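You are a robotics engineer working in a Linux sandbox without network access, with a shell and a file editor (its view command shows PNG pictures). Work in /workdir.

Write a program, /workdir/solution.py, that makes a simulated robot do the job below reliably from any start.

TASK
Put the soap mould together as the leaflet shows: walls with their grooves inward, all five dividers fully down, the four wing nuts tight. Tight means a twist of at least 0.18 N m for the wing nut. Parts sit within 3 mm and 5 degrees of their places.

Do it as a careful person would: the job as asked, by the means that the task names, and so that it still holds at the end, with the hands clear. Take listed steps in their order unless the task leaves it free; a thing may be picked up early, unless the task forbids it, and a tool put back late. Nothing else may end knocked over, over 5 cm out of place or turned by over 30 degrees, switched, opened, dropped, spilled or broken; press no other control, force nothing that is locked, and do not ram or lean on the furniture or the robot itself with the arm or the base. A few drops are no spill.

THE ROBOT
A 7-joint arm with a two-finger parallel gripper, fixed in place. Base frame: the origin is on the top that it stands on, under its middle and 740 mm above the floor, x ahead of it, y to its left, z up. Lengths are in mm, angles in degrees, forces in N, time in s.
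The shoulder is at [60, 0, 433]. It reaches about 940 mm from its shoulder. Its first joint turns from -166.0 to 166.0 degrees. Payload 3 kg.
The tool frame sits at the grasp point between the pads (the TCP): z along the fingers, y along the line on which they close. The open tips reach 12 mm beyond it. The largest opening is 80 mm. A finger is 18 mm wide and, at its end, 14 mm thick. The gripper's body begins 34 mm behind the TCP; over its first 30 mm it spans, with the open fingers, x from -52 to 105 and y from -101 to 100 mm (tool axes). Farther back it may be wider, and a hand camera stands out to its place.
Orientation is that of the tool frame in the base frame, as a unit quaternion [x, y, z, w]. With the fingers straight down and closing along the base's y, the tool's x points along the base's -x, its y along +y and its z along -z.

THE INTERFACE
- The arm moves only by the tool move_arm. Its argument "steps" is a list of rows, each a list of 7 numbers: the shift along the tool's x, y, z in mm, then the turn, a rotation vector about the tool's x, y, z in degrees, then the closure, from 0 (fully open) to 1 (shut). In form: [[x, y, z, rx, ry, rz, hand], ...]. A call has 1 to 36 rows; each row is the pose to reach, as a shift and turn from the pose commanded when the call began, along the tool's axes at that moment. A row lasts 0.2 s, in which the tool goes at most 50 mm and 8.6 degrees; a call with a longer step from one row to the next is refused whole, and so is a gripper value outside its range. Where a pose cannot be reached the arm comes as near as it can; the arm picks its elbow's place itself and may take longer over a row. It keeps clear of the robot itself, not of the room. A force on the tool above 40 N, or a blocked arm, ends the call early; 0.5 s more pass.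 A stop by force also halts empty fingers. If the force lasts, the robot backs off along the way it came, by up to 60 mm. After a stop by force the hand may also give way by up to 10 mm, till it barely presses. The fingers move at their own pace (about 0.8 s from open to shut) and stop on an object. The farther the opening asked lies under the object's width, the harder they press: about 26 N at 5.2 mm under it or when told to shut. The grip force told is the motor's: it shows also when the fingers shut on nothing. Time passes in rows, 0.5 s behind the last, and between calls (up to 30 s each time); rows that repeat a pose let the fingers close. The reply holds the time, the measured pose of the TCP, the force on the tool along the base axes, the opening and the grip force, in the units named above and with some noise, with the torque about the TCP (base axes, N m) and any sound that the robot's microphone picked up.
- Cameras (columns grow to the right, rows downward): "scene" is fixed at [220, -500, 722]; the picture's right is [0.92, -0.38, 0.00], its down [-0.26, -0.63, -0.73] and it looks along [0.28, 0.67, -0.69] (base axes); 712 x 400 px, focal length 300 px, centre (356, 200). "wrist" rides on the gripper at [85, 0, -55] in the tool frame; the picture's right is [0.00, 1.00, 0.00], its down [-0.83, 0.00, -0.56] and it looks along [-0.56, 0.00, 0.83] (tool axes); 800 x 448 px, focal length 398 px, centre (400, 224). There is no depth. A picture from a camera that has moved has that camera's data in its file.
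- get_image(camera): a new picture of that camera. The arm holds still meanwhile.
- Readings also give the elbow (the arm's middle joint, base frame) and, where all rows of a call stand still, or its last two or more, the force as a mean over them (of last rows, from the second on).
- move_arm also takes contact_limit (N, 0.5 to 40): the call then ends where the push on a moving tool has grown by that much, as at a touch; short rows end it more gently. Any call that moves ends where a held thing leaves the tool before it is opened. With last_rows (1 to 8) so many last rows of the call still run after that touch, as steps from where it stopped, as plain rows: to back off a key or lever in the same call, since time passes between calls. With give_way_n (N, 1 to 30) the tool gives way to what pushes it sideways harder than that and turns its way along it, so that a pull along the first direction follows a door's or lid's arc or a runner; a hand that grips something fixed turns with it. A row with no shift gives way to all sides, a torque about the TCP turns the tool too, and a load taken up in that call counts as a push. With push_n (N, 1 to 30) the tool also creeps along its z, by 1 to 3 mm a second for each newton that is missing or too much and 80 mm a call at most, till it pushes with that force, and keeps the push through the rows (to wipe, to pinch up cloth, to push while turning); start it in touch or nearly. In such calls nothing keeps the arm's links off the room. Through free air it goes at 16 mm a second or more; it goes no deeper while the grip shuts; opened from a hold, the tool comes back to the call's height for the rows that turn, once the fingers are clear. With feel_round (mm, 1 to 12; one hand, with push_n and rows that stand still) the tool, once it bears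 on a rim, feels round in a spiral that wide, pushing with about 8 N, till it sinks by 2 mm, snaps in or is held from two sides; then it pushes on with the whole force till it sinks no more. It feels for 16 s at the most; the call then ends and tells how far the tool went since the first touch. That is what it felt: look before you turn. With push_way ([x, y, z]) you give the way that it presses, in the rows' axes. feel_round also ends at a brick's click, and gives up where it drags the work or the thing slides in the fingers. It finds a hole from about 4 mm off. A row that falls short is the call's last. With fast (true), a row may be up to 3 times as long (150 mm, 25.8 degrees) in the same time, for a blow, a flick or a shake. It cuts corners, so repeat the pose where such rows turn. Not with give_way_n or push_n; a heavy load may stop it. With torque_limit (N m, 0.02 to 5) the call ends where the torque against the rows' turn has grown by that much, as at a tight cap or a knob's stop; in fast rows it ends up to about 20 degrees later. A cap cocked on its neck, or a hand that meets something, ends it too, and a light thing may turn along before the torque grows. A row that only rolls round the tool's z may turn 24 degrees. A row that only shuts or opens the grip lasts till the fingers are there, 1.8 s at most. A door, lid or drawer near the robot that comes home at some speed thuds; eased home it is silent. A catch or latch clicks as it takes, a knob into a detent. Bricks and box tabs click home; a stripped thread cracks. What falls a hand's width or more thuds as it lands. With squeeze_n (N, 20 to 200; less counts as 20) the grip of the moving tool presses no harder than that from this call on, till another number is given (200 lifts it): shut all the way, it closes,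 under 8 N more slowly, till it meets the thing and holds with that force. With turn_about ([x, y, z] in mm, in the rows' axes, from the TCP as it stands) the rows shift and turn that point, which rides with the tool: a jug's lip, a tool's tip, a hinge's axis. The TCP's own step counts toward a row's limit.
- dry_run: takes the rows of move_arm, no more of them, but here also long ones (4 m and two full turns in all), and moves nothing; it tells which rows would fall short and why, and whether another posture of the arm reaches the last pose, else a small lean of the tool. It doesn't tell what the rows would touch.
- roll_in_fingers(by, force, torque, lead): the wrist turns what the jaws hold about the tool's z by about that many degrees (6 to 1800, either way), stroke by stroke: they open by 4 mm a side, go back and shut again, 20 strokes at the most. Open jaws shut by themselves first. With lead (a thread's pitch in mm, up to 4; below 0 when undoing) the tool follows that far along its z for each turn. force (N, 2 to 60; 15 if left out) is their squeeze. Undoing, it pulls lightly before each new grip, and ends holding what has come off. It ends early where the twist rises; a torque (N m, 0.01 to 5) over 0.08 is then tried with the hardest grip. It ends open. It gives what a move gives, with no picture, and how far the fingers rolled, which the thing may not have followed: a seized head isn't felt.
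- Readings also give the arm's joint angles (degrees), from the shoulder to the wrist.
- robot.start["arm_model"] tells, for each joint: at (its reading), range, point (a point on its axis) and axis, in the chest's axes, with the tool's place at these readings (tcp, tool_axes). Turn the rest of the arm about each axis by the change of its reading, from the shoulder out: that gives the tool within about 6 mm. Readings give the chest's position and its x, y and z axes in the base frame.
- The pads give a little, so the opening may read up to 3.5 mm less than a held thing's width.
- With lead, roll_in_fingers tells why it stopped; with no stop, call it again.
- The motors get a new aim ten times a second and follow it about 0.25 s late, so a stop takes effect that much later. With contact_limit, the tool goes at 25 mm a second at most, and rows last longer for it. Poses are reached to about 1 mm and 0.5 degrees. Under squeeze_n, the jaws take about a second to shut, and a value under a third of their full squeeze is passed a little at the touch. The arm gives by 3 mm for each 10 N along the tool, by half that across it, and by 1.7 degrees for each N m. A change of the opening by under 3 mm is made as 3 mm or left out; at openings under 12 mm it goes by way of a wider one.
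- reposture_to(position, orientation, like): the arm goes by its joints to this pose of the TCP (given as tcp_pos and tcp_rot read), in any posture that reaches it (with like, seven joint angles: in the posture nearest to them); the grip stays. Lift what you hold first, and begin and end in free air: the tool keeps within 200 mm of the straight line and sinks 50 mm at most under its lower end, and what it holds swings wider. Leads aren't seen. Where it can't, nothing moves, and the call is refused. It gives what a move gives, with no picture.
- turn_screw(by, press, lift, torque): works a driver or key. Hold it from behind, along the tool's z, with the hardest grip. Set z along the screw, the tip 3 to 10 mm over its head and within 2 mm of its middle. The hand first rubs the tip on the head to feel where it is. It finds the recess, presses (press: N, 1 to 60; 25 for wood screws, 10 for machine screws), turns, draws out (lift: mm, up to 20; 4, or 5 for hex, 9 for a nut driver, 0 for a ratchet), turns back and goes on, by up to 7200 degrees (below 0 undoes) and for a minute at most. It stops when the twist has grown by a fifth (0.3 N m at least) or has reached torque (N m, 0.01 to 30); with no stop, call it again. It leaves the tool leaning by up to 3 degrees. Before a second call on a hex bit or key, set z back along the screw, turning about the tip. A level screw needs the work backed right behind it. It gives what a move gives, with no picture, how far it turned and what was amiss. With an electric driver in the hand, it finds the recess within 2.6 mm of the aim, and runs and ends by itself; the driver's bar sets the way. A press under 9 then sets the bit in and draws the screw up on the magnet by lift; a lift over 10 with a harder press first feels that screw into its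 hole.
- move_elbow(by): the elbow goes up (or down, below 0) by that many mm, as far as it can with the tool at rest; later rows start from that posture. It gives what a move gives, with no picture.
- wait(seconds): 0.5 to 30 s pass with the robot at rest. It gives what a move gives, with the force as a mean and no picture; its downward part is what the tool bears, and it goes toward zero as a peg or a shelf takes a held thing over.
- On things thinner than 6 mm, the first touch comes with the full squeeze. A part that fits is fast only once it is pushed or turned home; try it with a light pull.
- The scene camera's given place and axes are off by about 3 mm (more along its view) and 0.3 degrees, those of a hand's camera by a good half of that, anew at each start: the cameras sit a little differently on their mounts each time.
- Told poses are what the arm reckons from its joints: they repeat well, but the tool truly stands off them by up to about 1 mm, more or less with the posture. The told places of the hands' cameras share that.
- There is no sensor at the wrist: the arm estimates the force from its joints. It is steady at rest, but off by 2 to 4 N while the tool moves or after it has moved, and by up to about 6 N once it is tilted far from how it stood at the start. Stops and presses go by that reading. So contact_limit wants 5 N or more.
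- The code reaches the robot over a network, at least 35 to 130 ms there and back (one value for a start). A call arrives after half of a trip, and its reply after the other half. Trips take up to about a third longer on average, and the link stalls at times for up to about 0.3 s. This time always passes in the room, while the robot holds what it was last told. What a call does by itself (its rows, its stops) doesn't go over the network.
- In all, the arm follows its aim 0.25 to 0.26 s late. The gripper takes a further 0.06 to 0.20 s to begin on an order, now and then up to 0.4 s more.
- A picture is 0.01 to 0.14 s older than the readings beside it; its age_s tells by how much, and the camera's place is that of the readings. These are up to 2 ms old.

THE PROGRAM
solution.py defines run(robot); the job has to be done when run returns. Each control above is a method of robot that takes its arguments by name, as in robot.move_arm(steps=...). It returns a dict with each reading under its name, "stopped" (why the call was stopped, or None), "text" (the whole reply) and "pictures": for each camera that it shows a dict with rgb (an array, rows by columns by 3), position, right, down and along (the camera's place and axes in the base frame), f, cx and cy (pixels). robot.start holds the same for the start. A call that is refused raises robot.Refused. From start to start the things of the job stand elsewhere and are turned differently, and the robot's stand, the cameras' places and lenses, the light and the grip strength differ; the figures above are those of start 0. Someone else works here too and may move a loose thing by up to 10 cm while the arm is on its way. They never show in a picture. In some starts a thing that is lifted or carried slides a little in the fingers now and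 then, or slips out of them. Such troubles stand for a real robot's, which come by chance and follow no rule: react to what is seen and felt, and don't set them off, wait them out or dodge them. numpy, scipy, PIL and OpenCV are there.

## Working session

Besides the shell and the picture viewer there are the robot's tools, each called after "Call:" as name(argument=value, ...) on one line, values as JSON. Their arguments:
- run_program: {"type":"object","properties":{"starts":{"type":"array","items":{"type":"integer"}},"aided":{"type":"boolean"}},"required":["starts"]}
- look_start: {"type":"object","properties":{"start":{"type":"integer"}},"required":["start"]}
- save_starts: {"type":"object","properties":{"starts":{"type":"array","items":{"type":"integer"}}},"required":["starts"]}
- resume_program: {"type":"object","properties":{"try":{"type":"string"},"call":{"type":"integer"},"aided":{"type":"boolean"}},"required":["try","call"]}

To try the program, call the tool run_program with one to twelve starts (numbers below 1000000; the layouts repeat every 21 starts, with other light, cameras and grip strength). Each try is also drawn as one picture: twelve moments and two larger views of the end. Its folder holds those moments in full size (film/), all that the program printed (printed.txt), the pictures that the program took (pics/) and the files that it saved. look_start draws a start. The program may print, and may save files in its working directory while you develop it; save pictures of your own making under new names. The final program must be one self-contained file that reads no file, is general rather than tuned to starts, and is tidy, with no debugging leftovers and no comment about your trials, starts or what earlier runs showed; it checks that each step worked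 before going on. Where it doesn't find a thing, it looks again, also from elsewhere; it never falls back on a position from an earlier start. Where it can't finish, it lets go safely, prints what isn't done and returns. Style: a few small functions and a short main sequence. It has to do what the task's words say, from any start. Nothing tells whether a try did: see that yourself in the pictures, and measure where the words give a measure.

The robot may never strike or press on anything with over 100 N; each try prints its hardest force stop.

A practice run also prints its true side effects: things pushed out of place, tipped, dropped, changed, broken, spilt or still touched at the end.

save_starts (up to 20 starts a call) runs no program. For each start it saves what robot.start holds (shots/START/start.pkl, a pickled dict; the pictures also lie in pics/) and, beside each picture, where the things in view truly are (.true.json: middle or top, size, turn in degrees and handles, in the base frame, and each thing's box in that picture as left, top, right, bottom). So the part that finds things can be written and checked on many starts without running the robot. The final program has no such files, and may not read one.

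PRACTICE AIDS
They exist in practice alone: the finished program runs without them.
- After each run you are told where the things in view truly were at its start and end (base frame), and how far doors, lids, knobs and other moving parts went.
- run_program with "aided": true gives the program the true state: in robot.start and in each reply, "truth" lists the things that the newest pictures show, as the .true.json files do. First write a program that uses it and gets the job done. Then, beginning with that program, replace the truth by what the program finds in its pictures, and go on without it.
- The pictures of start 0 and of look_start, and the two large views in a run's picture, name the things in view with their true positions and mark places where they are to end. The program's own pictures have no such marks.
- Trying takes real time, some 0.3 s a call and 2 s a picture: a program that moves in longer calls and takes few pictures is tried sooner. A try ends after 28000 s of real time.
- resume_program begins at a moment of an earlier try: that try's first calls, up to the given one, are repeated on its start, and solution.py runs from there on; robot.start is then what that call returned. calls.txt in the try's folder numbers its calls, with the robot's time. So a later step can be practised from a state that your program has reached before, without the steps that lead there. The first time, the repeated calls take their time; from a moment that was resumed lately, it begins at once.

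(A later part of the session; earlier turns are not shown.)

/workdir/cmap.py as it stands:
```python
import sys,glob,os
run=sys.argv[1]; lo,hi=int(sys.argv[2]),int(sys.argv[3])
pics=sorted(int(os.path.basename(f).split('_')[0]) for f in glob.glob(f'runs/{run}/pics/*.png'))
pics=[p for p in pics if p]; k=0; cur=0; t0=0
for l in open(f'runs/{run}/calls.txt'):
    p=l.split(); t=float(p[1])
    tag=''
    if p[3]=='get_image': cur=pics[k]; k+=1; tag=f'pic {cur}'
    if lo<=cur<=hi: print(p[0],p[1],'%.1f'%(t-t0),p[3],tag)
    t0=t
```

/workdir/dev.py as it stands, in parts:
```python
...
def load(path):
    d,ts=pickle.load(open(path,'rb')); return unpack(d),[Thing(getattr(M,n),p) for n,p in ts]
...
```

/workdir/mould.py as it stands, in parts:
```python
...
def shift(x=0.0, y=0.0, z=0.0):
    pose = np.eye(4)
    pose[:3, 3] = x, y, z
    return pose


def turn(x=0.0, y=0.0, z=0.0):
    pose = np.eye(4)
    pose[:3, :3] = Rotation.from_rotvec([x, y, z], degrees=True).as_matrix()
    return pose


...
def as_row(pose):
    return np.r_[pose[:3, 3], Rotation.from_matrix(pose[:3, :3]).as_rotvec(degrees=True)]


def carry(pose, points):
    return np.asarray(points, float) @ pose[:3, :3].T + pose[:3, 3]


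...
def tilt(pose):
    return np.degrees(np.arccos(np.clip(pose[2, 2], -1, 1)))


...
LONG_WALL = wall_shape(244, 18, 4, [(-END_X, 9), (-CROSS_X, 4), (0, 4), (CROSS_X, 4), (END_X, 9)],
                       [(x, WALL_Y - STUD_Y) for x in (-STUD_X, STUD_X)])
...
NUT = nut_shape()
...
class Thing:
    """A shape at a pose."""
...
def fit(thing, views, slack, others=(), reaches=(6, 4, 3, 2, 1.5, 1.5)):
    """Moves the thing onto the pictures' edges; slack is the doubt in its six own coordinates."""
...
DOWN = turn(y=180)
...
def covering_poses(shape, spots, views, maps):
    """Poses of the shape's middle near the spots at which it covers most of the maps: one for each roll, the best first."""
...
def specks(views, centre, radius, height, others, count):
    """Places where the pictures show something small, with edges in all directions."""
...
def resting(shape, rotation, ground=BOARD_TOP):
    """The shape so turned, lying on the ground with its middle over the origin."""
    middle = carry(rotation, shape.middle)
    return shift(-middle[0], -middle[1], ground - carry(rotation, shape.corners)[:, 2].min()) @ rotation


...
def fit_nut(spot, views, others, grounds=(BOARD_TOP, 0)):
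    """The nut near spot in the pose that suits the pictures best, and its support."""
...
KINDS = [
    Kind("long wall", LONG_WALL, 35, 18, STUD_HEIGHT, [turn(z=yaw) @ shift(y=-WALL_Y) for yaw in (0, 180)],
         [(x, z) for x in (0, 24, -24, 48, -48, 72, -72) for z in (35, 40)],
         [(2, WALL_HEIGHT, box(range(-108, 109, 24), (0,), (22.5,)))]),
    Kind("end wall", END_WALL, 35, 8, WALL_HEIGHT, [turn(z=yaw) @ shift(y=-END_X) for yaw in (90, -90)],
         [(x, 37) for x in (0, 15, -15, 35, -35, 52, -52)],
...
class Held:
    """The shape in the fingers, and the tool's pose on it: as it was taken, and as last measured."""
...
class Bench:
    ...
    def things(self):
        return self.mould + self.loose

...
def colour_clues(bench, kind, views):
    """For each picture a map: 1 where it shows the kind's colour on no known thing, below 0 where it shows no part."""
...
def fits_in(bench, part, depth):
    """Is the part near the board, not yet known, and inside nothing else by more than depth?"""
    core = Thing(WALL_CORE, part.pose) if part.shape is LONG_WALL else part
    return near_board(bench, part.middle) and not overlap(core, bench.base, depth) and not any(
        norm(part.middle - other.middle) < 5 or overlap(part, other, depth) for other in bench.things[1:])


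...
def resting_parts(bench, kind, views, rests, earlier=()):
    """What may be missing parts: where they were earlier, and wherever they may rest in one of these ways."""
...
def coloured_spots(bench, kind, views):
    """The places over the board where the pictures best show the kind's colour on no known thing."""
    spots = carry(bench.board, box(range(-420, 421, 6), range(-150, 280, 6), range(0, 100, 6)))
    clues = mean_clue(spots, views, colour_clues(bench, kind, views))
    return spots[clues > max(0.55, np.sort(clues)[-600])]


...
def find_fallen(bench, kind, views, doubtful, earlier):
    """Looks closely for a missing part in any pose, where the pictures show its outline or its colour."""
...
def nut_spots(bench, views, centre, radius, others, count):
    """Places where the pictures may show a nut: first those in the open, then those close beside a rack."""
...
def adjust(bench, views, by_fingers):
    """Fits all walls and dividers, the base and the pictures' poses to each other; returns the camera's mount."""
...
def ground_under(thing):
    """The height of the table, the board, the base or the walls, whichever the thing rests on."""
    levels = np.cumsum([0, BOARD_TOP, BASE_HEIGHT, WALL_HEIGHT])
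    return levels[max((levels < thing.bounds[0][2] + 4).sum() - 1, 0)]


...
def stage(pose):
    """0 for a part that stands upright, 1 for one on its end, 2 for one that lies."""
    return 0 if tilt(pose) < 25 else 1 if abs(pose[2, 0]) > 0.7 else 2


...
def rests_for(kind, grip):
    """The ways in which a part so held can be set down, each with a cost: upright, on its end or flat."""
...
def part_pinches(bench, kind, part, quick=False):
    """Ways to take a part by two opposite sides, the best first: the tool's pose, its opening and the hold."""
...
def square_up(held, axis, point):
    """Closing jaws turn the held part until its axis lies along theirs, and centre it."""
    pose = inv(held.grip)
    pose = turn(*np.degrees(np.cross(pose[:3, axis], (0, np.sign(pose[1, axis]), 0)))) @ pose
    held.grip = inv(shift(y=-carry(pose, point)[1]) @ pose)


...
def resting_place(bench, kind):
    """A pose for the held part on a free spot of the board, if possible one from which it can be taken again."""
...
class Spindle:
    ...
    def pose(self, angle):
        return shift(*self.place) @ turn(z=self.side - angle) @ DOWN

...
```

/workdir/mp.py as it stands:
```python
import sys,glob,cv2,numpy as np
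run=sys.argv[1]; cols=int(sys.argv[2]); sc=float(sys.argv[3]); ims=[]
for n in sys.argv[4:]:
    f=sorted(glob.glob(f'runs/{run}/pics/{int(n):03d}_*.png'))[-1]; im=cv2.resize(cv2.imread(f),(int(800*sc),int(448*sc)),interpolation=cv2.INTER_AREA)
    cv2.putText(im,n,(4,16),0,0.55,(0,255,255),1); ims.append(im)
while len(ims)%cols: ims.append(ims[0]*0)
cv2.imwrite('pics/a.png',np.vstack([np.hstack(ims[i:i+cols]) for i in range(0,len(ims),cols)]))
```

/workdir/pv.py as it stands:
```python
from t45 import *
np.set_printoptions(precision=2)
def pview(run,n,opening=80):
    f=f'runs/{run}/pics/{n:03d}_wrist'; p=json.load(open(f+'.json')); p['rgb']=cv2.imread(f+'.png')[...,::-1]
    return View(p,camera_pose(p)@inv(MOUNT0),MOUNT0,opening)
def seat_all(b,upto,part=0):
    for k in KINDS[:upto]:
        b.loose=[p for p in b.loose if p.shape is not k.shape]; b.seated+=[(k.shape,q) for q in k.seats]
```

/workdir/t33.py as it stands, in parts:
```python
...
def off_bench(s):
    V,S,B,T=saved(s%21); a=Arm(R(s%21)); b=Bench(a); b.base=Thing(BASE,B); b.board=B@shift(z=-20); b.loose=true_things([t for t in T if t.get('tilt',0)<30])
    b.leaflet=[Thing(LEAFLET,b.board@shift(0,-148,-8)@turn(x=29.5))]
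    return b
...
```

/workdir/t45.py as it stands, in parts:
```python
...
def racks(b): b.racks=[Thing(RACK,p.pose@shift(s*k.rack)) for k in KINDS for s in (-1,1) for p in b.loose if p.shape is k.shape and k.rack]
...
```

```bash
cd /workdir && cat > t71.py <<'E'
from pv import *
run='058_start111'
b=off_bench(6); racks(b)
b.loose=[p for p in b.loose if p.shape is not LONG_WALL]
b.seated=[(LONG_WALL,KINDS[0].seats[0])]
bp,wp=pickle.load(open('w111.pkl','rb')); b.base.pose=bp
kind=KINDS[0]; part=Thing(LONG_WALL,wp); b.loose.append(part)
views=[pview(run,n) for n in (432,440,444,449)]
for p in [Thing(NUT,shift(*s)) for s,_ in specks(views,carry(b.board,(0,80,5)),460,13,b.things+b.racks,4)]:
    n,sc=fit_nut(p.pose[:3,3],views,b.things); print('nut',sc,carry(inv(b.board),n.middle)); b.loose.append(n)
print('part',part.middle,part.pose[:3,:3])
t0=time.time()
for i,(tool,o,(axis,pt)) in enumerate(part_pinches(b,kind,part)):
    g=inv(part.pose)@tool
    print(axis,pt,o,'tilt',tilt(tool@DOWN),'grip',as_row(g),[(round(c),stage(r)) for c,r in rests_for(kind,g)],round(time.time()-t0,1))
    if i<3:
        b.loose.remove(part); b.held=Held(kind.shape,g); square_up(b.held,axis,pt); b.arm.pose=shift(z=100)@tool; b.arm.opening=18
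        t1=time.time(); P=resting_place(b,kind); print('   ->',stage(P),carry(inv(b.board)@P,kind.shape.middle),tilt(P@b.held.grip@DOWN),round(time.time()-t1,1)); b.loose.append(part)
    if i>12: break
print('quick',[(tilt(t@DOWN),h) for t,o,h in part_pinches(b,kind,part,True)])
E
python t71.py
```

```text
nut 0.6003933595590556 [-115.93 -296.42    6.98]
nut 0.5260942241651966 [ -59.78 -321.06    0.21]
nut 0.504870394715304 [-153.92 -294.07   -1.08]
nut 0.47154913109721636 [-120.64  183.39   13.23]
part [616.86  85.33 131.82] [[ 0.01 -0.86 -0.51]
 [ 0.   -0.51  0.86]
 [-1.   -0.01 -0.  ]]
1 (-48, 0, 40) 30.0 tilt 45.00078219624864 grip [-55.65  -0.05  41.98   0.   134.86   0.  ] [(45, 0), (115, 1)] 0.1
   -> 0 [ 60.  162.   22.5] 45.138847152218936 0.1
1 (-48, 0, 35) 30.0 tilt 50.00065634190945 grip [-55.41  -0.06  37.98   0.   139.86   0.  ] [(40, 0), (120, 1)] 0.2
   -> 0 [ 60.  162.   22.5] 40.13884715221895 0.1
1 (-48, 0, 40) 30.0 tilt 50.00065634190945 grip [-55.41  -0.06  42.98   0.   139.86   0.  ] [(40, 0), (120, 1)] 0.4
   -> 0 [ 60.  162.   22.5] 40.13884715221895 0.1
1 (-48, 0, 35) 30.0 tilt 55.00054770161522 grip [-55.06  -0.06  38.48   0.   144.86   0.  ] [(35, 0), (125, 1)] 0.5
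1 (-48, 0, 40) 30.0 tilt 55.00054770161522 grip [-55.06  -0.06  43.48   0.   144.86   0.  ] [(35, 0), (125, 1)] 0.5
1 (-72, 0, 40) 30.0 tilt 45.00078219624864 grip [-79.65  -0.05  41.98   0.   134.86   0.  ] [(45, 0), (115, 1)] 0.5
1 (-48, 0, 35) 30.0 tilt 60.00045160326974 grip [-54.6   -0.07  38.98   0.   149.86   0.  ] [(30, 0), (130, 1)] 0.6
1 (-48, 0, 40) 30.0 tilt 60.00045160326974 grip [-54.6   -0.07  43.98   0.   149.86   0.  ] [(30, 0), (130, 1)] 0.6
1 (-72, 0, 35) 30.0 tilt 50.00065634190945 grip [-79.41  -0.06  37.98   0.   139.86   0.  ] [(40, 0), (120, 1)] 0.6
1 (-72, 0, 40) 30.0 tilt 50.00065634190945 grip [-79.41  -0.06  42.98   0.   139.86   0.  ] [(40, 0), (120, 1)] 0.6
1 (-72, 0, 35) 30.0 tilt 55.00054770161522 grip [-79.06  -0.06  38.48   0.   144.86   0.  ] [(35, 0), (125, 1)] 0.7
1 (-72, 0, 40) 30.0 tilt 55.00054770161522 grip [-79.06  -0.06  43.48   0.   144.86   0.  ] [(35, 0), (125, 1)] 0.7
1 (-72, 0, 35) 30.0 tilt 60.00045160326974 grip [-78.6   -0.07  38.98   0.   149.86   0.  ] [(30, 0), (130, 1)] 0.8
1 (-72, 0, 40) 30.0 tilt 60.00045160326974 grip [-78.6   -0.07  43.98   0.   149.86   0.  ] [(30, 0), (130, 1)] 0.8
quick [(np.float64(55.00054770161522), (1, (-48, 0, 35))), (np.float64(55.00054770161522), (1, (-48, 0, 40))), (np.float64(55.00054770161522), (1, (-72, 0, 35))), (np.float64(55.00054770161522), (1, (-72, 0, 40)))]
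```

```bash
cd /workdir && cat > t71.py <<'E'
from pv import *
run='058_start111'
def state():
    b=off_bench(6); racks(b)
    b.loose=[p for p in b.loose if p.shape is not LONG_WALL]
    b.seated=[(LONG_WALL,KINDS[0].seats[0])]
    bp,wp=pickle.load(open('w111.pkl','rb')); b.base.pose=bp
    part=Thing(LONG_WALL,wp); b.loose.append(part)
    if not os.path.exists('n111.pkl'):
        views=[pview(run,n) for n in (325,327,329,331,333,337,339,341,345)]; N=[]
        for s in nut_spots(b,views,carry(b.board,(0,80,5)),460,b.things[:-1]+b.leaflet,6):
            n,sc=fit_nut(s,views,b.things[:-1]); print('nut',sc,n and carry(inv(b.board),n.middle))
            if sc>0.45: N.append(n.pose)
        pickle.dump(N,open('n111.pkl','wb'))
    b.loose+=[Thing(NUT,p) for p in pickle.load(open('n111.pkl','rb'))]
    return b,part
if __name__=='__main__':
  b,part=state(); kind=KINDS[0]
  t0=time.time()
  for i,(tool,o,(axis,pt)) in enumerate(part_pinches(b,kind,part)):
    g=inv(part.pose)@tool
    print(axis,pt,o,'tilt',tilt(tool@DOWN),'grip',as_row(g),[(round(c),stage(r)) for c,r in rests_for(kind,g)],round(time.time()-t0,1))
    if i<3:
        b.loose.remove(part); b.held=Held(kind.shape,g); square_up(b.held,axis,pt); b.arm.pose=shift(z=100)@tool; b.arm.opening=18
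        t1=time.time(); P=resting_place(b,kind); print('   ->',stage(P),carry(inv(b.board)@P,kind.shape.middle),tilt(P@b.held.grip@DOWN),round(time.time()-t1,1)); b.loose.append(part)
    if i>3: break
E
python t71.py
```

```text
nut 0.3572243256215824 [ 98.91 156.62  10.56]
nut 0.5469053972796779 [201.02 181.03   3.7 ]
nut 0.38419498038213323 [-120.87  184.9    10.05]
nut 0.40374092379306553 [-195.32  168.24    8.43]
nut 0.32003615519347045 [333.57 130.22   7.09]
1 (-48, 0, 40) 30.0 tilt 45.00078219624864 grip [-55.65  -0.05  41.98   0.   134.86   0.  ] [(45, 0), (115, 1)] 0.1
   -> 0 [-30.  137.   22.5] 45.138847152218936 0.2
1 (-48, 0, 35) 30.0 tilt 50.00065634190945 grip [-55.41  -0.06  37.98   0.   139.86   0.  ] [(40, 0), (120, 1)] 0.4
   -> 0 [ 30.  187.   22.5] 40.13884715221895 0.2
1 (-48, 0, 40) 30.0 tilt 50.00065634190945 grip [-55.41  -0.06  42.98   0.   139.86   0.  ] [(40, 0), (120, 1)] 0.6
   -> 0 [ 30.  187.   22.5] 40.13884715221895 0.2
1 (-48, 0, 35) 30.0 tilt 55.00054770161522 grip [-55.06  -0.06  38.48   0.   144.86   0.  ] [(35, 0), (125, 1)] 0.7
1 (-48, 0, 40) 30.0 tilt 55.00054770161522 grip [-55.06  -0.06  43.48   0.   144.86   0.  ] [(35, 0), (125, 1)] 0.8
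```

```bash
cd /workdir && python - <<'E'
from t71 import *
b=off_bench(6)
pickle.dump([b.board@shift(x,y)@turn(z=a) for x,y,a in ((99,157,30),(201,181,0),(-121,185,20),(-195,168,60))],open('n111.pkl','wb'))
E
python t71.py
```

```text
1 (-48, 0, 40) 30.0 tilt 45.00078219624864 grip [-55.65  -0.05  41.98   0.   134.86   0.  ] [(45, 0), (115, 1)] 0.2
   -> 1 [ 60. 137. 122.] 44.86115284778109 0.9
1 (-48, 0, 35) 30.0 tilt 50.00065634190945 grip [-55.41  -0.06  37.98   0.   139.86   0.  ] [(40, 0), (120, 1)] 1.1
   -> 1 [ 60. 137. 122.] 49.8611528477811 1.0
1 (-48, 0, 40) 30.0 tilt 50.00065634190945 grip [-55.41  -0.06  42.98   0.   139.86   0.  ] [(40, 0), (120, 1)] 2.0
   -> 1 [ 60. 137. 122.] 49.8611528477811 0.9
1 (-48, 0, 35) 30.0 tilt 55.00054770161522 grip [-55.06  -0.06  38.48   0.   144.86   0.  ] [(35, 0), (125, 1)] 3.0
1 (-48, 0, 40) 30.0 tilt 55.00054770161522 grip [-55.06  -0.06  43.48   0.   144.86   0.  ] [(35, 0), (125, 1)] 3.0
```

```bash
cd /workdir && python mp.py 058_start111 4 0.5 663 670 672 680 682 684 688 692 696 699 703 707 709 711 716 721; python cmap.py 058_start111 680 810 | awk '$3>6 || /get_image/' | tr '\n' ';' | cut -c1-3500; sed -n 1,148p src/d_find.py
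```

```text
627 1284.9 0.0 get_image pic 680;629 1286.9 0.0 get_image pic 682;631 1288.5 0.0 get_image pic 684;633 1289.9 0.0 get_image pic 686;635 1291.7 0.0 get_image pic 688;639 1299.8 0.0 get_image pic 692;641 1303.6 0.0 get_image pic 694;643 1305.4 0.0 get_image pic 696;646 1311.4 0.1 get_image pic 699;647 1341.1 29.7 move_arm ;649 1344.9 0.0 get_image pic 703;653 1352.2 0.1 get_image pic 707;655 1355.0 0.1 get_image pic 709;657 1356.6 0.0 get_image pic 711;658 1389.2 32.6 move_arm ;659 1389.2 0.0 get_image pic 713;662 1395.0 0.1 get_image pic 716;665 1399.6 0.1 get_image pic 719;667 1403.7 0.0 get_image pic 721;671 1413.2 0.0 get_image pic 725;673 1416.8 0.0 get_image pic 728;679 1425.6 0.0 get_image pic 734;681 1427.6 0.1 get_image pic 736;683 1429.2 0.0 get_image pic 738;685 1430.6 0.1 get_image pic 740;688 1433.5 0.0 get_image pic 743;692 1441.5 0.0 get_image pic 747;694 1445.1 0.0 get_image pic 749;696 1446.8 0.0 get_image pic 751;699 1452.8 0.1 get_image pic 754;700 1487.3 34.5 move_arm ;702 1491.1 0.1 get_image pic 757;705 1497.2 0.0 get_image pic 761;708 1501.1 0.1 get_image pic 764;710 1503.3 0.1 get_image pic 766;713 1511.0 0.0 get_image pic 769;715 1514.5 0.1 get_image pic 771;716 1545.2 30.7 move_arm ;721 1551.8 0.1 get_image pic 777;723 1553.8 0.1 get_image pic 779;725 1555.5 0.0 get_image pic 781;727 1556.9 0.0 get_image pic 783;729 1558.7 0.0 get_image pic 785;733 1567.2 0.1 get_image pic 789;735 1570.8 0.0 get_image pic 791;737 1572.6 0.1 get_image pic 793;740 1578.5 0.0 get_image pic 797;741 1609.6 31.1 move_arm ;742 1609.6 0.0 get_image pic 799;745 1615.4 0.1 get_image pic 802;747 1618.6 0.1 get_image pic 804;750 1624.8 0.1 get_image pic 807;751 1651.6 26.8 move_arm ;


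# ---------------------------------------------------------------- finding things

def plan_views(views, centre, radius, height, cell, others=()):
    """A grid on a level round centre, and each view's colours there with where they are valid."""
    steps = np.arange(-radius, radius, cell)
    grid = np.stack([*np.meshgrid(centre[0] + steps, centre[1] + steps), np.full((len(steps),) * 2, height)], -1)
    maps = []
    for view in views:
        pixels = view.project(grid).clip(-50, 5000)
        valid = view.inside(pixels) & (view.sample(pixels, view.unhidden(others)) > 0.9)
        maps.append((view.sample(pixels, view.light) ** (1 / GAMMA), valid))
    return grid, maps


def edge_field(colours, faint=0.02):
    """Edges as complex numbers: the angle is twice the normal's, the size goes up to 1."""
    light = np.log(colours + 20)
    slope = (cv2.Sobel(light, -1, 1, 0) + 1j * cv2.Sobel(light, -1, 0, 1)) / 8
    return np.square(slope).sum(2) / (np.square(abs(slope)).sum(2) + 3 * faint ** 2)


def likeness(colours, hue):
    """How clearly colours have this hue (0 to 1); no hue means any colour."""
    if hue is None:
        return np.ones(colours.shape[:-1])
    chroma = colours @ np.exp(2j * np.pi * np.arange(3) / 3) / (colours.max(-1) + 10)
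    return ((abs(chroma) - 0.15) / 0.1).clip(0, 1) * ((26 - abs(wrap(np.angle(chroma, deg=True) - hue))) / 8).clip(0, 1)


def peaks(image, apart, count):
    """The places of the highest local peaks."""
    found = np.argwhere((image >= ndimage.maximum_filter(image, 2 * apart + 1)) & (image > 0.01))
    return sorted(map(tuple, found), key=lambda at: -image[at])[:count]


def outline_matches(shape, rest, hue, views, centre, radius, count, cell=2.0):
    """Poses, turned from rest about the vertical, at which the shape's top outline best matches the pictures."""
    points, tangents = carry(rest, shape.points), shape.tangents @ rest[:3, :3].T
    level = abs(tangents[:, 2]) < 0.1
    heights = points[level, 2].round()
    height = max(set(heights), key=lambda h: (heights == h).sum() + 2 * (h - heights.min()))
    top, middle = level & (abs(points[:, 2] - height) < 1), carry(rest, shape.middle)
    spots, normals = (points[top, :2] - middle[:2]) @ (1, 1j) / cell, tangents[top, :2] @ (1j, -1)
    half = fft.next_fast_len(int(radius / cell + abs(spots).max()))
    grid, maps = plan_views(views, centre, half * cell, height, cell)
    field = sum(edge_field(colours) * ndimage.maximum_filter(likeness(colours, hue), 3) * valid for colours, valid in maps)
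    field = ndimage.gaussian_filter(field / (sum(valid for _, valid in maps) + 0.3), 0.8)
    spectrum, best, yaws = fft.fft2(field.astype(np.complex64)), np.zeros(field.shape), np.zeros(field.shape)
    for yaw in range(0, 180, 2):
        spin, kernel = np.exp(1j * np.radians(yaw)), np.zeros(field.shape, np.complex64)
        at = np.round(spots * spin)
        np.add.at(kernel, (at.imag.astype(int), at.real.astype(int)), np.square(normals * spin) / len(at))
        score = fft.ifft2(spectrum * fft.fft2(kernel).conj()).real
        yaws[score > best], best = yaw, np.maximum(score, best)
    best[norm(grid[..., :2] - centre[:2], axis=2) > radius] = 0
    return [shift(*grid[at][:2]) @ turn(z=yaws[at]) @ shift(*-middle[:2]) @ rest for at in peaks(best, 3, count)]


def candidates(shape, rests, hue, views, centre, radius, count, others=(), slack=(5, 5, 4, 4, 4, 4), flips=(0,)):
    """Things of this shape that the pictures may show, each with its support, the likeliest first."""
    things = [Thing(shape, pose @ turn(z=flip)) for rest in rests
              for pose in outline_matches(shape, rest, hue, views, centre, radius, count) for flip in flips]
    return ranked(things, views, slack, others, (8, 6, 4, 3, 2, 2, 1.5))


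def ranked(guesses, views, slack, others=(), reaches=(6, 4, 3, 2, 1.5, 1.5)):
    """Fits each guess; returns them with their supports, the likeliest first."""
    return sorted([(guess, fit(guess, views, slack, others, reaches)) for guess in guesses], key=lambda pair: -pair[1])


def mean_clue(points, views, maps):
    """For each point the mean of the maps, over the pictures that show it."""
    total = count = 0
    for view, values in zip(views, maps):
        pixels = view.project(points).clip(-50, 5000)
        found = ndimage.map_coordinates(values, pixels.T[::-1], order=0)
        total, count = total + found, count + view.inside(pixels, 0)
    return total / (count + 0.5)


def covering_poses(shape, spots, views, maps):
    """Poses of the shape's middle near the spots at which it covers most of the maps: one for each roll, the best first."""
    random, size = np.random.default_rng(0), np.ptp(shape.corners, axis=0)
    rows = np.c_[random.choice(spots, 20000), random.uniform((0, -15, 0), (180, 15, 360), (20000, 3))]
    for spread in (8, 6, 4, 3, 2, 1.5, 1, 1):
        turns = Rotation.from_euler("ZYX", rows[:, 3:], degrees=True).as_matrix()
        rows[:, 2] = np.maximum(rows[:, 2], BOARD_TOP - ((shape.corners - shape.middle) @ turns[:, 2].T).min(0))
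        points, scores = rows[:, None, :3] + (shape.body - shape.middle) @ turns.transpose(0, 2, 1), 0
        for view, values in zip(views, maps):
            if view.inside(view.project(spots)).any():
                area = abs(np.einsum("nij,ni->nj", turns, unit(view.camera[:3, 3] - rows[:, :3]))) @ (1 / size)
                covered = view.sample(view.project(points).clip(-9, 5000), np.pad(values[1:-1, 1:-1], 1))
                scores = scores + area * covered.mean(1)
        order = np.argsort(-scores)
        groups = [order[rows[order, 5] % 360 // 24 == group][:10] for group in range(15)]
        best = sorted([(scores[group[0]], rows[group[0]]) for group in groups if len(group)], key=lambda pair: -pair[0])
        rows = np.repeat(rows[np.concatenate(groups)], 50, axis=0)
        rows += random.normal(size=rows.shape) * spread * (0.7, 0.7, 0.7, 0.5, 0.5, 1.5)
    return [shift(*row[:3]) @ turn(z=row[3]) @ turn(y=row[4]) @ turn(x=row[5]) for _, row in best]


def specks(views, centre, radius, height, others, count):
    """Places where the pictures show something small, with edges in all directions."""
    grid, maps = plan_views(views, centre, radius, height, 1.0, others)
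    total = 0
    for colours, valid in maps:
        field = edge_field(colours, 0.03) * valid
        total = total + (ndimage.gaussian_filter(abs(field), 6) - abs(ndimage.gaussian_filter(field, 6))) * valid
    score = ndimage.gaussian_filter(total / (sum(valid for _, valid in maps) + 0.3), 2)
    return [(grid[at], score[at]) for at in peaks(score, 12, count)]


def resting(shape, rotation, ground=BOARD_TOP):
    """The shape so turned, lying on the ground with its middle over the origin."""
    middle = carry(rotation, shape.middle)
    return shift(-middle[0], -middle[1], ground - carry(rotation, shape.corners)[:, 2].min()) @ rotation


NUT_RESTS = [turn(x=tilted) @ turn(z=rolled) for tilted, rolled in
             ((0, 0), (99, 0), (117, 0), (94, 17), (94, -17), (142, 0), (142, 31), (142, -31), (178, 0))]


def fit_nut(spot, views, others, grounds=(BOARD_TOP, 0)):
    """The nut near spot in the pose that suits the pictures best, and its support."""
    views = [view for view in views if view.clear(np.array([spot]), others)[0]]
    views = sorted(views, key=lambda view: norm(view.camera[:3, 3] - spot))[:4]
    if not views:
        return None, 0.0
    scales = [view.focal / norm(view.camera[:3, 3] - spot) for view in views]
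    steps = np.arange(-6, 6.1, 1.2)
    offsets = box(steps, steps, grounds)
    fields = [ndimage.gaussian_filter(edge_field(view.rgb, 0.03), 0.8 * scale) * scale for view, scale in zip(views, scales)]
    fields = [np.dstack([field.real, field.imag]).astype(np.float32) for field in fields]
    guesses = []
    for rest, yaw in itertools.product(NUT_RESTS, range(0, 360, 12)):
        pose, scores = shift(*spot[:2]) @ turn(z=yaw) @ resting(NUT, rest, 0), 0
        for view, field in zip(views, fields):
            points, _, normals = (values[::2] for values in view.edges(Thing(NUT, pose), bare=True))
            found = view.sample(view.project(carry(pose, points) + offsets[:, None]), field) @ (1, 1j)
            scores = scores + (found * np.square(normals @ (1, -1j))).real.mean(1)
        guesses += [(scores[at].max(), shift(*offsets[at][scores[at].argmax()]) @ pose)
                    for at in (offsets[:, 2] == ground for ground in grounds)]
    nuts = [Thing(NUT, pose) for _, pose in sorted(guesses, key=lambda guess: -guess[0])[:16]]
    reaches = np.maximum(np.mean(scales) * np.array([2.5, 2, 1.5, 1, 1, 0, 0]), 1.5)
    return ranked(nuts, views, (3, 3, 3, 15, 15, 15), others, reaches)[0]
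```

View /workdir/pics/a.png

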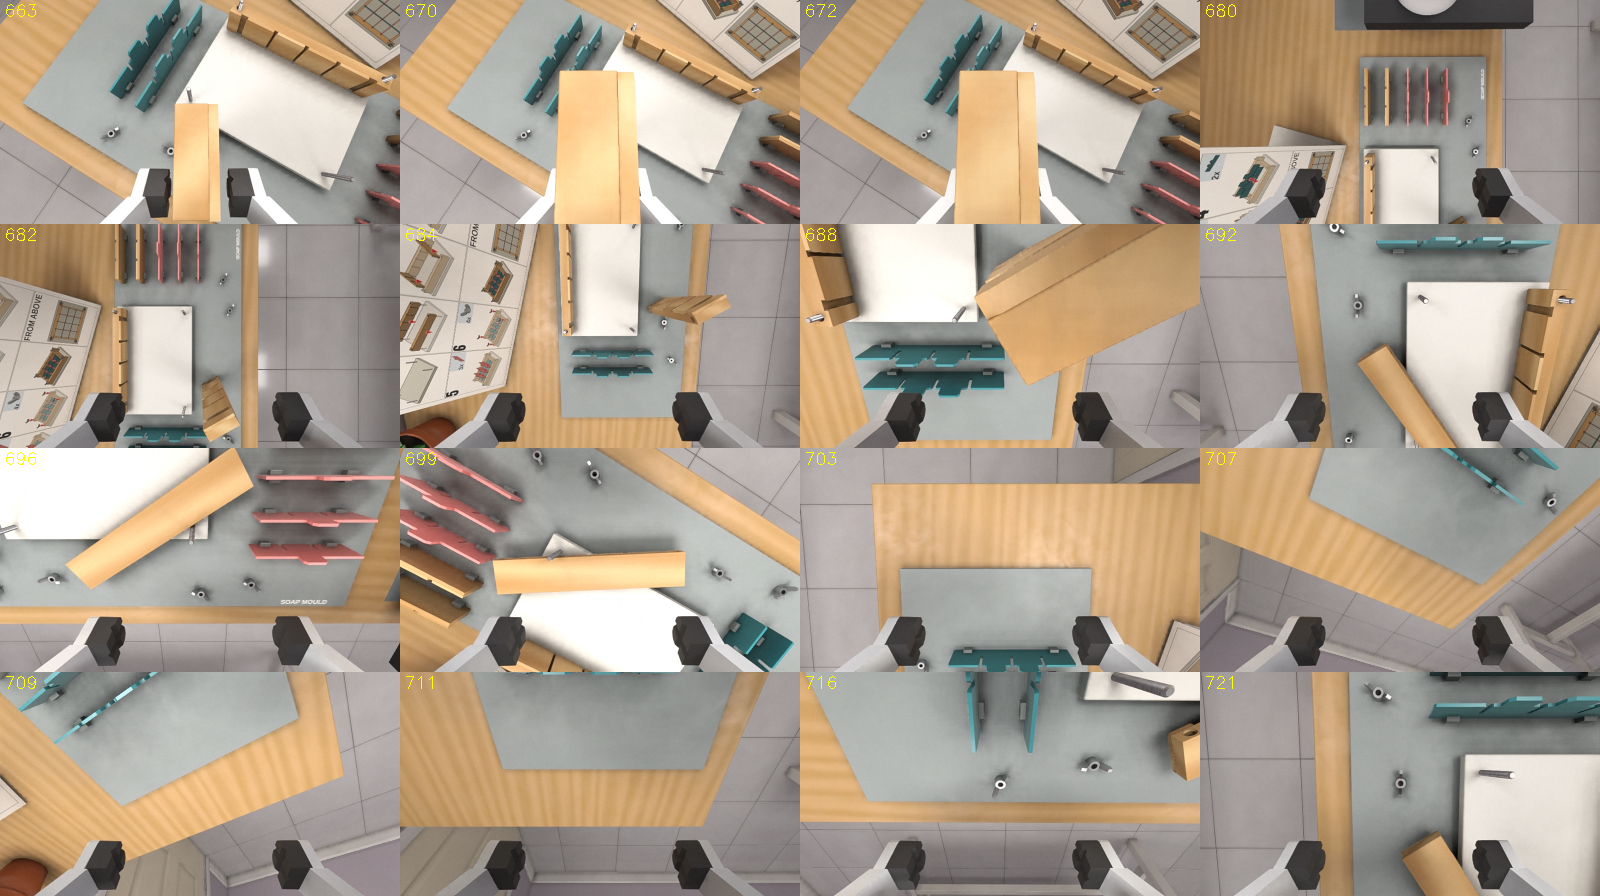

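```bash
cd /workdir && python mp.py 058_start111 4 0.5 736 738 743 747 751 754 757 761 764 766 769 771 799 802 804 807; tail -12 runs/058_start111/calls.txt
```

```text
741 1609.6 s move_arm
742 1609.6 s get_image
743 1614.2 s move_arm
744 1615.3 s move_arm
745 1615.4 s get_image
746 1618.5 s move_arm
747 1618.6 s get_image
748 1623.2 s move_arm
749 1624.7 s move_arm
750 1624.8 s get_image
751 1651.6 s move_arm
752 1652.3 s move_arm
```

View /workdir/pics/a.png

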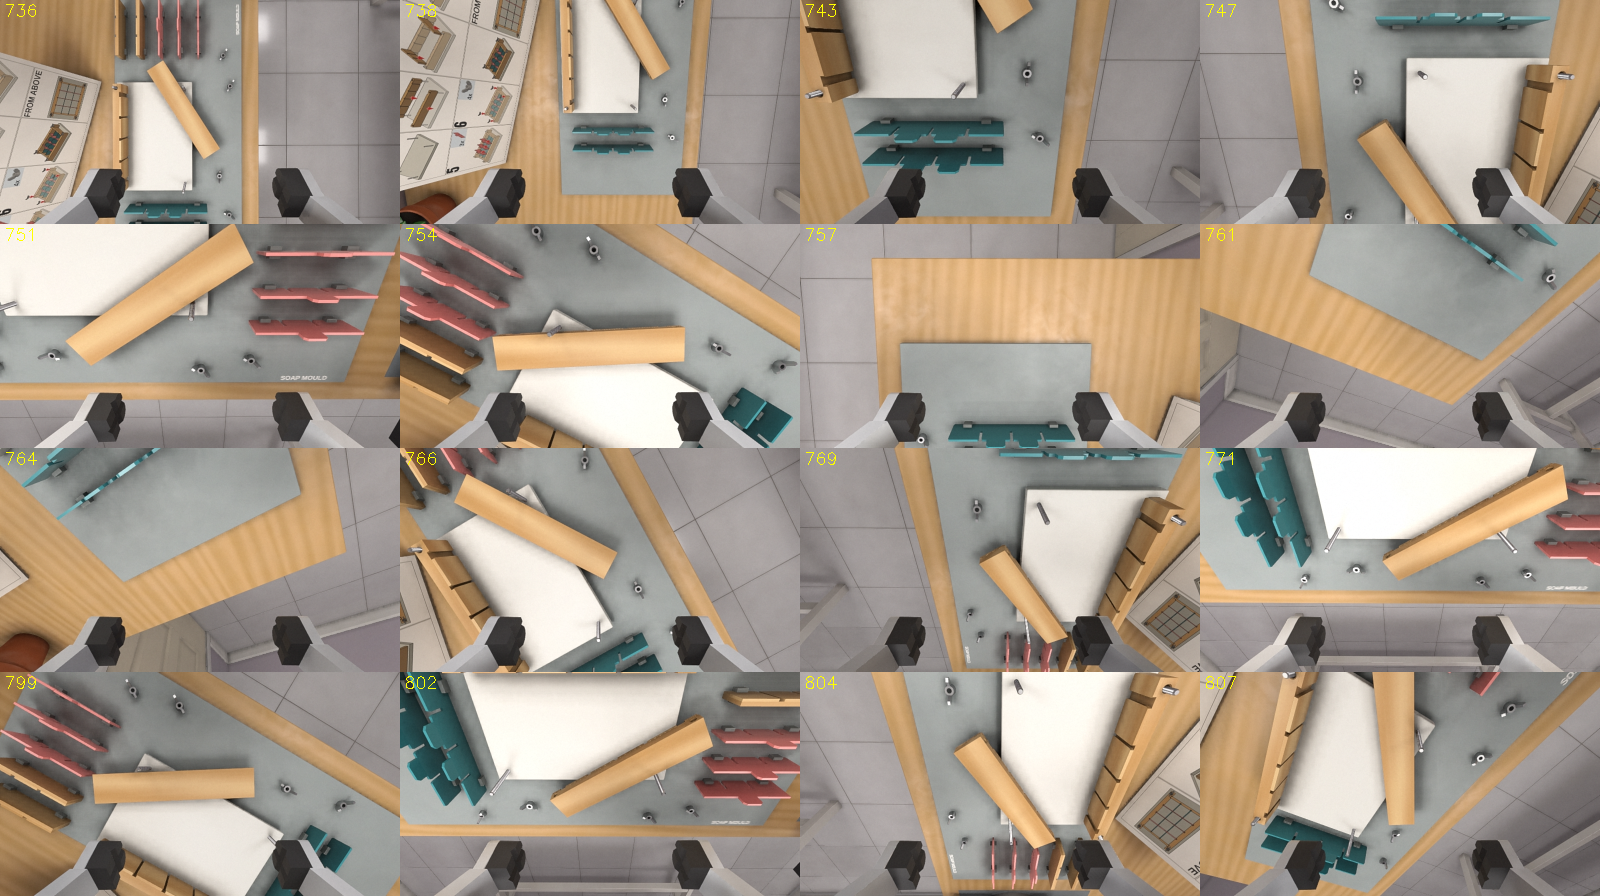

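```bash
cd /workdir && cat > t72.py <<'E'
from t71 import *
M.log=lambda *a,**k:print(*a) if 'view' not in k else None
b,part=state(); b.loose.remove(part); kind=KINDS[0]
views=[pview(run,n) for n in (777,779,781,783,785,789,791,793,797)]
close=[pview(run,n) for n in (799,802,804,807)]
nuts=b.nuts; b.loose=[p for p in b.loose if p.shape is not NUT]
m=adjust(b,views,False); m=adjust(b,views,True); print(as_row(inv(MOUNT0)@m))
for v in close: v.mount=m
b.look_round=lambda *a,**k:close
t0=time.time(); print(find_fallen(b,kind,views,[],[]),time.time()-t0)
w=[p for p in b.loose if p.shape is LONG_WALL]; b.loose+=nuts
if w:
    w=w[0]; print(w.middle,w.pose[:3,:3],ground_under(w)); pickle.dump(w.pose,open('x111.pkl','wb'))
    t0=time.time()
    for i,(tool,o,h) in enumerate(part_pinches(b,kind,w)):
        print(h,o,tilt(tool@DOWN),[(round(c),stage(r)) for c,r in rests_for(kind,inv(w.pose)@tool)],time.time()-t0)
        if i>2: break
    print(time.time()-t0)
E
python t72.py
```

```text
[ 0.85 -1.   -1.8   0.15 -0.07  0.23]
places long wall 202 2 [array([375.,  49.,  19.]), array([ 30., 126.,  24.])]
fits [(0.63, 0.0, 28, 377.0, 51.0, 16.0), (0.62, 0.0, 29, 375.0, 56.0, 17.0), (0.65, 0.0, 152, 382.0, 51.0, 13.0), (0.46, 0.0, 28, 376.0, 51.0, 17.0)]
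True 28.640799045562744
[926.55  -3.86  24.5 ] [[-0.06  0.88  0.47]
 [-1.   -0.07 -0.  ]
 [ 0.03 -0.47  0.88]] 0.0
1.1868934631347656
```

```bash
cd /workdir && cat > t73.py <<'E'
from t71 import *
M.log=lambda *a,**k:print(*a) if 'view' not in k else None
b,part=state(); b.loose.remove(part); kind=KINDS[0]
views=[pview(run,n) for n in (777,779,781,783,785,789,791,793,797)]
close=[pview(run,n) for n in (799,802,804,807)]
nuts=b.nuts; b.loose=[p for p in b.loose if p.shape is not NUT]
m=adjust(b,views,False); m=adjust(b,views,True)
for v in close: v.mount=m
def show(p): return carry(inv(b.board),p.middle).round(),round(tilt(p.pose)),p.pose[2,:3].round(2)
for g in (8,28):
    t0=time.time()
    found=resting_parts(b,kind,views,[resting(kind.shape,r,g) for r in (turn(x=90),turn(x=-90))])
    print(g,time.time()-t0)
    for p,s,c in found[:5]: print('  ',round(s,2),round(c,2),show(p),fits_in(b,p,3))
w=found[0][0]; print('close',fit(w,close,(4,4,4,10,3,3),b.things),show(w)); pickle.dump(w.pose,open('x111.pkl','wb'))
spots=coloured_spots(b,kind,views); maps=colour_clues(b,kind,views+close)
t0=time.time()
for p in covering_poses(kind.shape,spots,views+close,maps)[:8]: print(carry(inv(b.board),p[:3,3]).round(),p[2,:3].round(2))
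print(time.time()-t0)
b.loose+=nuts+[w]
for i,(tool,o,h) in enumerate(part_pinches(b,kind,w)):
    print(h,o,tilt(tool@DOWN),[(round(c),stage(r)) for c,r in rests_for(kind,inv(w.pose)@tool)],time.time()-t0)
    if i>2: break
E
python t73.py
```

```text
8 5.439456462860107
   0.4 0.0 (array([375.,  49.,  19.]), 119, array([-0.  , -0.87, -0.49])) True
   0.38 0.01 (array([-379.,  100.,   12.]), 84, array([ 0.  , -0.99,  0.11])) True
   0.28 0.0 (array([375.,  48.,  19.]), 119, array([ 0.  ,  0.87, -0.49])) True
   0.25 0.01 (array([-379.,  100.,   12.]), 83, array([-0.  ,  0.99,  0.11])) True
   0.2 0.0 (array([-397.,  -51.,   10.]), 90, array([-0.02, -1.  , -0.  ])) True
28 5.5737388134002686
   0.78 0.93 (array([-63.,  71.,  29.]), 90, array([ 0.  , -1.  , -0.01])) True
   0.43 0.93 (array([-63.,  72.,  29.]), 90, array([-0.  ,  1.  , -0.01])) True
   0.2 0.0 (array([-388.,  -57.,   29.]), 91, array([-0.05, -1.  , -0.01])) True
   0.2 0.0 (array([-387.,   -9.,   32.]), 90, array([ 0., -1., -0.])) True
   0.2 0.0 (array([-391.,    0.,   23.]), 94, array([ 0.08, -0.99, -0.07])) True
close 0.6712085975848726 (array([-62.,  71.,  30.]), 89, array([-0.  , -1.  ,  0.02]))
[-18. 102.  18.] [ 0.01  0.95 -0.31]
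[-20. 100.  20.] [0.   1.   0.04]
[-16. 103.  26.] [-0.06 -0.95  0.3 ]
[-15. 102.  25.] [-0.06 -0.95  0.32]
[-18. 102.  22.] [-0.03  0.89  0.46]
[-16. 101.  35.] [ 0.03 -0.94 -0.34]
[-16.  99.  32.] [-0.04 -0.83 -0.56]
[-19. 101.  27.] [0.04 0.74 0.67]
2.3180415630340576
(2, array([-36. ,   0. ,  22.5])) 57.0 35.01141550994495 [(125, 1), (175, 2)] 2.4767885208129883
(2, array([-60. ,   0. ,  22.5])) 57.0 35.01141550994495 [(125, 1), (175, 2)] 2.495741367340088
(2, array([-84. ,   0. ,  22.5])) 57.0 35.01141550994495 [(125, 1), (175, 2)] 2.531827926635742
(2, array([-84. ,   0. ,  22.5])) 57.0 35.01141550994493 [(125, 1), (175, 2)] 2.546957492828369
```

```bash
cd /workdir && cp solution.py final_058.py && cat > solution.py <<'E'
def run(robot):
    print(robot.start.get("text"))
    robot.get_image(camera="wrist")
    robot.get_image(camera="scene")
E
python cmap.py 058_start115 84 106
```

```text
68 142.5 0.1 get_image pic 84
69 147.0 4.5 move_arm 
70 149.5 2.5 move_arm 
71 150.9 1.4 move_elbow 
72 151.8 0.9 move_arm 
73 151.9 0.1 get_image pic 90
74 153.9 2.0 move_arm 
75 155.8 1.9 move_arm 
76 156.8 1.0 move_arm 
77 157.7 0.9 move_arm 
78 159.1 1.4 move_arm 
79 160.9 1.8 move_arm 
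80 165.4 4.5 move_arm 
81 166.7 1.3 move_arm 
82 167.7 1.0 move_arm 
83 169.0 1.3 move_arm 
84 170.6 1.6 move_arm 
85 172.5 1.9 move_arm 
86 172.6 0.1 get_image pic 105
87 174.6 2.0 move_arm 
```

Call:
resume_program(try="058_start115", call=79)

```text
start 115: the program ran to its end; ended at 161 s after 2 calls; force stops 0; side effects: mould nut0 is still touched; picture: runs/059_start115/film.png
truly, at the start (base frame, mm): long wall middle [850.0, 244.0, 31.0], turned -84.0 degrees; end wall middle [245.0, 163.0, 31.0], turned 180.0 degrees; long wall middle [770.0, 225.0, 31.0], turned -90.0 degrees; end wall middle [245.0, 115.0, 31.0], turned 180.0 degrees; long divider middle [718.0, 225.0, 39.0], turned -90.0 degrees; long divider middle [673.0, 225.0, 39.0], turned -90.0 degrees; cross divider middle [245.0, 211.0, 39.0], turned 180.0 degrees; cross divider middle [245.0, 256.0, 39.0], turned -180.0 degrees; cross divider middle [245.0, 301.0, 39.0], turned -180.0 degrees; wing nut middle [463.0, 400.0, 14.0], turned 2.0 degrees; wing nut middle [485.0, 312.0, 14.0], turned 11.0 degrees; wing nut middle [627.0, 380.0, 13.0], turned -46.0 degrees; wing nut middle [563.0, 402.0, 13.0], turned -166.0 degrees; soap mould board middle [500.0, 250.0, 10.0], turned -180.0 degrees; mould base middle [500.0, 195.0, 48.0], turned 180.0 degrees
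truly, at the end (base frame, mm): long wall middle [850.0, 244.0, 31.0], turned -84.0 degrees; end wall middle [245.0, 163.0, 31.0], turned 180.0 degrees; long wall middle [770.0, 225.0, 31.0], turned -90.0 degrees; end wall middle [245.0, 115.0, 31.0], turned 180.0 degrees; long divider middle [718.0, 225.0, 39.0], turned -90.0 degrees; long divider middle [673.0, 225.0, 39.0], turned -90.0 degrees; cross divider middle [245.0, 211.0, 39.0], turned 180.0 degrees; cross divider middle [245.0, 256.0, 39.0], turned 180.0 degrees; cross divider middle [245.0, 301.0, 39.0], turned 180.0 degrees; wing nut middle [464.0, 400.0, 93.0], turned 2.0 degrees; wing nut middle [627.0, 380.0, 13.0], turned -46.0 degrees; wing nut middle [326.0, 366.0, 17.0], turned -1.0 degrees; soap mould board middle [500.0, 250.0, 10.0], turned 180.0 degrees; mould base middle [500.0, 195.0, 48.0], turned 180.0 degrees
time: 160.9
tcp_pos: [463.9, 395.1, 104.1]
tcp_rot: [0.645, 0.665, 0.261, -0.272]
ft_force: [0.5, 1.4, -1.2]
torque: [-0.03, 0.05, 0.17]
opening: 29.9
grip_force: 41.8
joint angles: [24.3, 39.0, 16.2, 120.7, 100.3, 26.4, 27.8]
elbow: [287.9, 128.1, 629.1]
joints allow a turn about the tool's z of: [90.0, -240.0]
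chest position: [0.1, -0.1, 433.2]
chest axes: [[1.0, 0.0, 0.0], [0.0, 1.0, 0.0], [0.0, 0.0, 1.0]]
```

Call:
resume_program(try="058_start115", call=80)

```text
start 115: the program ran to its end; ended at 166 s after 2 calls; force stops 0; side effects: mould nut0 is still touched; picture: runs/060_start115/film.png
truly, at the start (base frame, mm): long wall middle [850.0, 244.0, 31.0], turned -84.0 degrees; end wall middle [245.0, 163.0, 31.0], turned 180.0 degrees; long wall middle [770.0, 225.0, 31.0], turned -90.0 degrees; end wall middle [245.0, 115.0, 31.0], turned 180.0 degrees; long divider middle [718.0, 225.0, 39.0], turned -90.0 degrees; long divider middle [673.0, 225.0, 39.0], turned -90.0 degrees; cross divider middle [245.0, 211.0, 39.0], turned 180.0 degrees; cross divider middle [245.0, 256.0, 39.0], turned -180.0 degrees; cross divider middle [245.0, 301.0, 39.0], turned -180.0 degrees; wing nut middle [463.0, 400.0, 14.0], turned 2.0 degrees; wing nut middle [485.0, 312.0, 14.0], turned 11.0 degrees; wing nut middle [627.0, 380.0, 13.0], turned -46.0 degrees; wing nut middle [563.0, 402.0, 13.0], turned -166.0 degrees; soap mould board middle [500.0, 250.0, 10.0], turned -180.0 degrees; mould base middle [500.0, 195.0, 48.0], turned 180.0 degrees
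truly, at the end (base frame, mm): long wall middle [850.0, 244.0, 31.0], turned -84.0 degrees; end wall middle [245.0, 163.0, 31.0], turned 180.0 degrees; long wall middle [770.0, 225.0, 31.0], turned -90.0 degrees; end wall middle [245.0, 115.0, 31.0], turned 180.0 degrees; long divider middle [718.0, 225.0, 39.0], turned -90.0 degrees; long divider middle [673.0, 225.0, 39.0], turned -90.0 degrees; cross divider middle [245.0, 211.0, 39.0], turned 180.0 degrees; cross divider middle [245.0, 256.0, 39.0], turned 180.0 degrees; cross divider middle [245.0, 301.0, 39.0], turned 180.0 degrees; wing nut middle [391.0, 393.0, 94.0], turned 115.0 degrees; wing nut middle [627.0, 380.0, 13.0], turned -46.0 degrees; wing nut middle [326.0, 366.0, 17.0], turned -1.0 degrees; soap mould board middle [500.0, 250.0, 10.0], turned 180.0 degrees; mould base middle [500.0, 195.0, 48.0], turned 180.0 degrees
time: 165.4
tcp_pos: [393.4, 386.5, 103.2]
tcp_rot: [-0.283, 0.91, 0.244, -0.179]
ft_force: [2.3, 0.8, -0.4]
torque: [-0.05, 0.23, 0.17]
opening: 29.9
grip_force: 41.8
joint angles: [30.1, 36.4, 11.6, 123.0, 45.6, 39.7, -34.9]
elbow: [269.9, 141.1, 639.1]
joints allow a turn about the tool's z of: [160.0, -240.0]
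chest position: [0.1, -0.1, 433.2]
chest axes: [[1.0, 0.0, 0.0], [0.0, 1.0, 0.0], [0.0, 0.0, 1.0]]
```

Call:
resume_program(try="058_start115", call=81)

```text
start 115: the program ran to its end; ended at 166 s after 2 calls; force stops 0; side effects: mould nut0 on the floor; picture: runs/061_start115/film.png
truly, at the start (base frame, mm): long wall middle [850.0, 244.0, 31.0], turned -84.0 degrees; end wall middle [245.0, 163.0, 31.0], turned 180.0 degrees; long wall middle [770.0, 225.0, 31.0], turned -90.0 degrees; end wall middle [245.0, 115.0, 31.0], turned 180.0 degrees; long divider middle [718.0, 225.0, 39.0], turned -90.0 degrees; long divider middle [673.0, 225.0, 39.0], turned -90.0 degrees; cross divider middle [245.0, 211.0, 39.0], turned 180.0 degrees; cross divider middle [245.0, 256.0, 39.0], turned -180.0 degrees; cross divider middle [245.0, 301.0, 39.0], turned -180.0 degrees; wing nut middle [463.0, 400.0, 14.0], turned 2.0 degrees; wing nut middle [485.0, 312.0, 14.0], turned 11.0 degrees; wing nut middle [627.0, 380.0, 13.0], turned -46.0 degrees; wing nut middle [563.0, 402.0, 13.0], turned -166.0 degrees; soap mould board middle [500.0, 250.0, 10.0], turned -180.0 degrees; mould base middle [500.0, 195.0, 48.0], turned 180.0 degrees
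truly, at the end (base frame, mm): long wall middle [850.0, 244.0, 31.0], turned -84.0 degrees; end wall middle [245.0, 163.0, 31.0], turned 180.0 degrees; long wall middle [770.0, 225.0, 31.0], turned -90.0 degrees; end wall middle [245.0, 115.0, 31.0], turned 180.0 degrees; long divider middle [718.0, 225.0, 39.0], turned -90.0 degrees; long divider middle [673.0, 225.0, 39.0], turned -90.0 degrees; cross divider middle [245.0, 211.0, 39.0], turned 180.0 degrees; cross divider middle [245.0, 256.0, 39.0], turned 180.0 degrees; cross divider middle [245.0, 301.0, 39.0], turned 180.0 degrees; wing nut middle [627.0, 380.0, 13.0], turned -46.0 degrees; wing nut middle [326.0, 366.0, 17.0], turned -1.0 degrees; soap mould board middle [500.0, 250.0, 10.0], turned 180.0 degrees; mould base middle [500.0, 195.0, 48.0], turned 180.0 degrees
time: 165.7
tcp_pos: [409.8, 389.0, 103.5]
tcp_rot: [-0.047, 0.946, 0.256, -0.192]
ft_force: [1.6, 0.8, 0.6]
mean force: [1.65, 0.81, 0.64]
torque: [-0.08, 0.29, 0.08]
opening: 12.0
grip_force: 0.1
joint angles: [28.1, 36.7, 12.8, 123.4, 57.4, 36.0, -19.0]
elbow: [275.1, 136.1, 638.0]
joints allow a turn about the tool's z of: [140.0, -270.0]
chest position: [0.1, -0.1, 433.2]
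chest axes: [[1.0, 0.0, 0.0], [0.0, 1.0, 0.0], [0.0, 0.0, 1.0]]
heard: thud, thud
```

```bash
cd /workdir && cp final_058.py solution.py
```

```text
(no output)
```

```bash
cd /workdir && cat > solution.py <<'E'
def run(robot):
    print(robot.start.get("text"))
    robot.get_image(camera="wrist")
E
```

```text
(no output)
```

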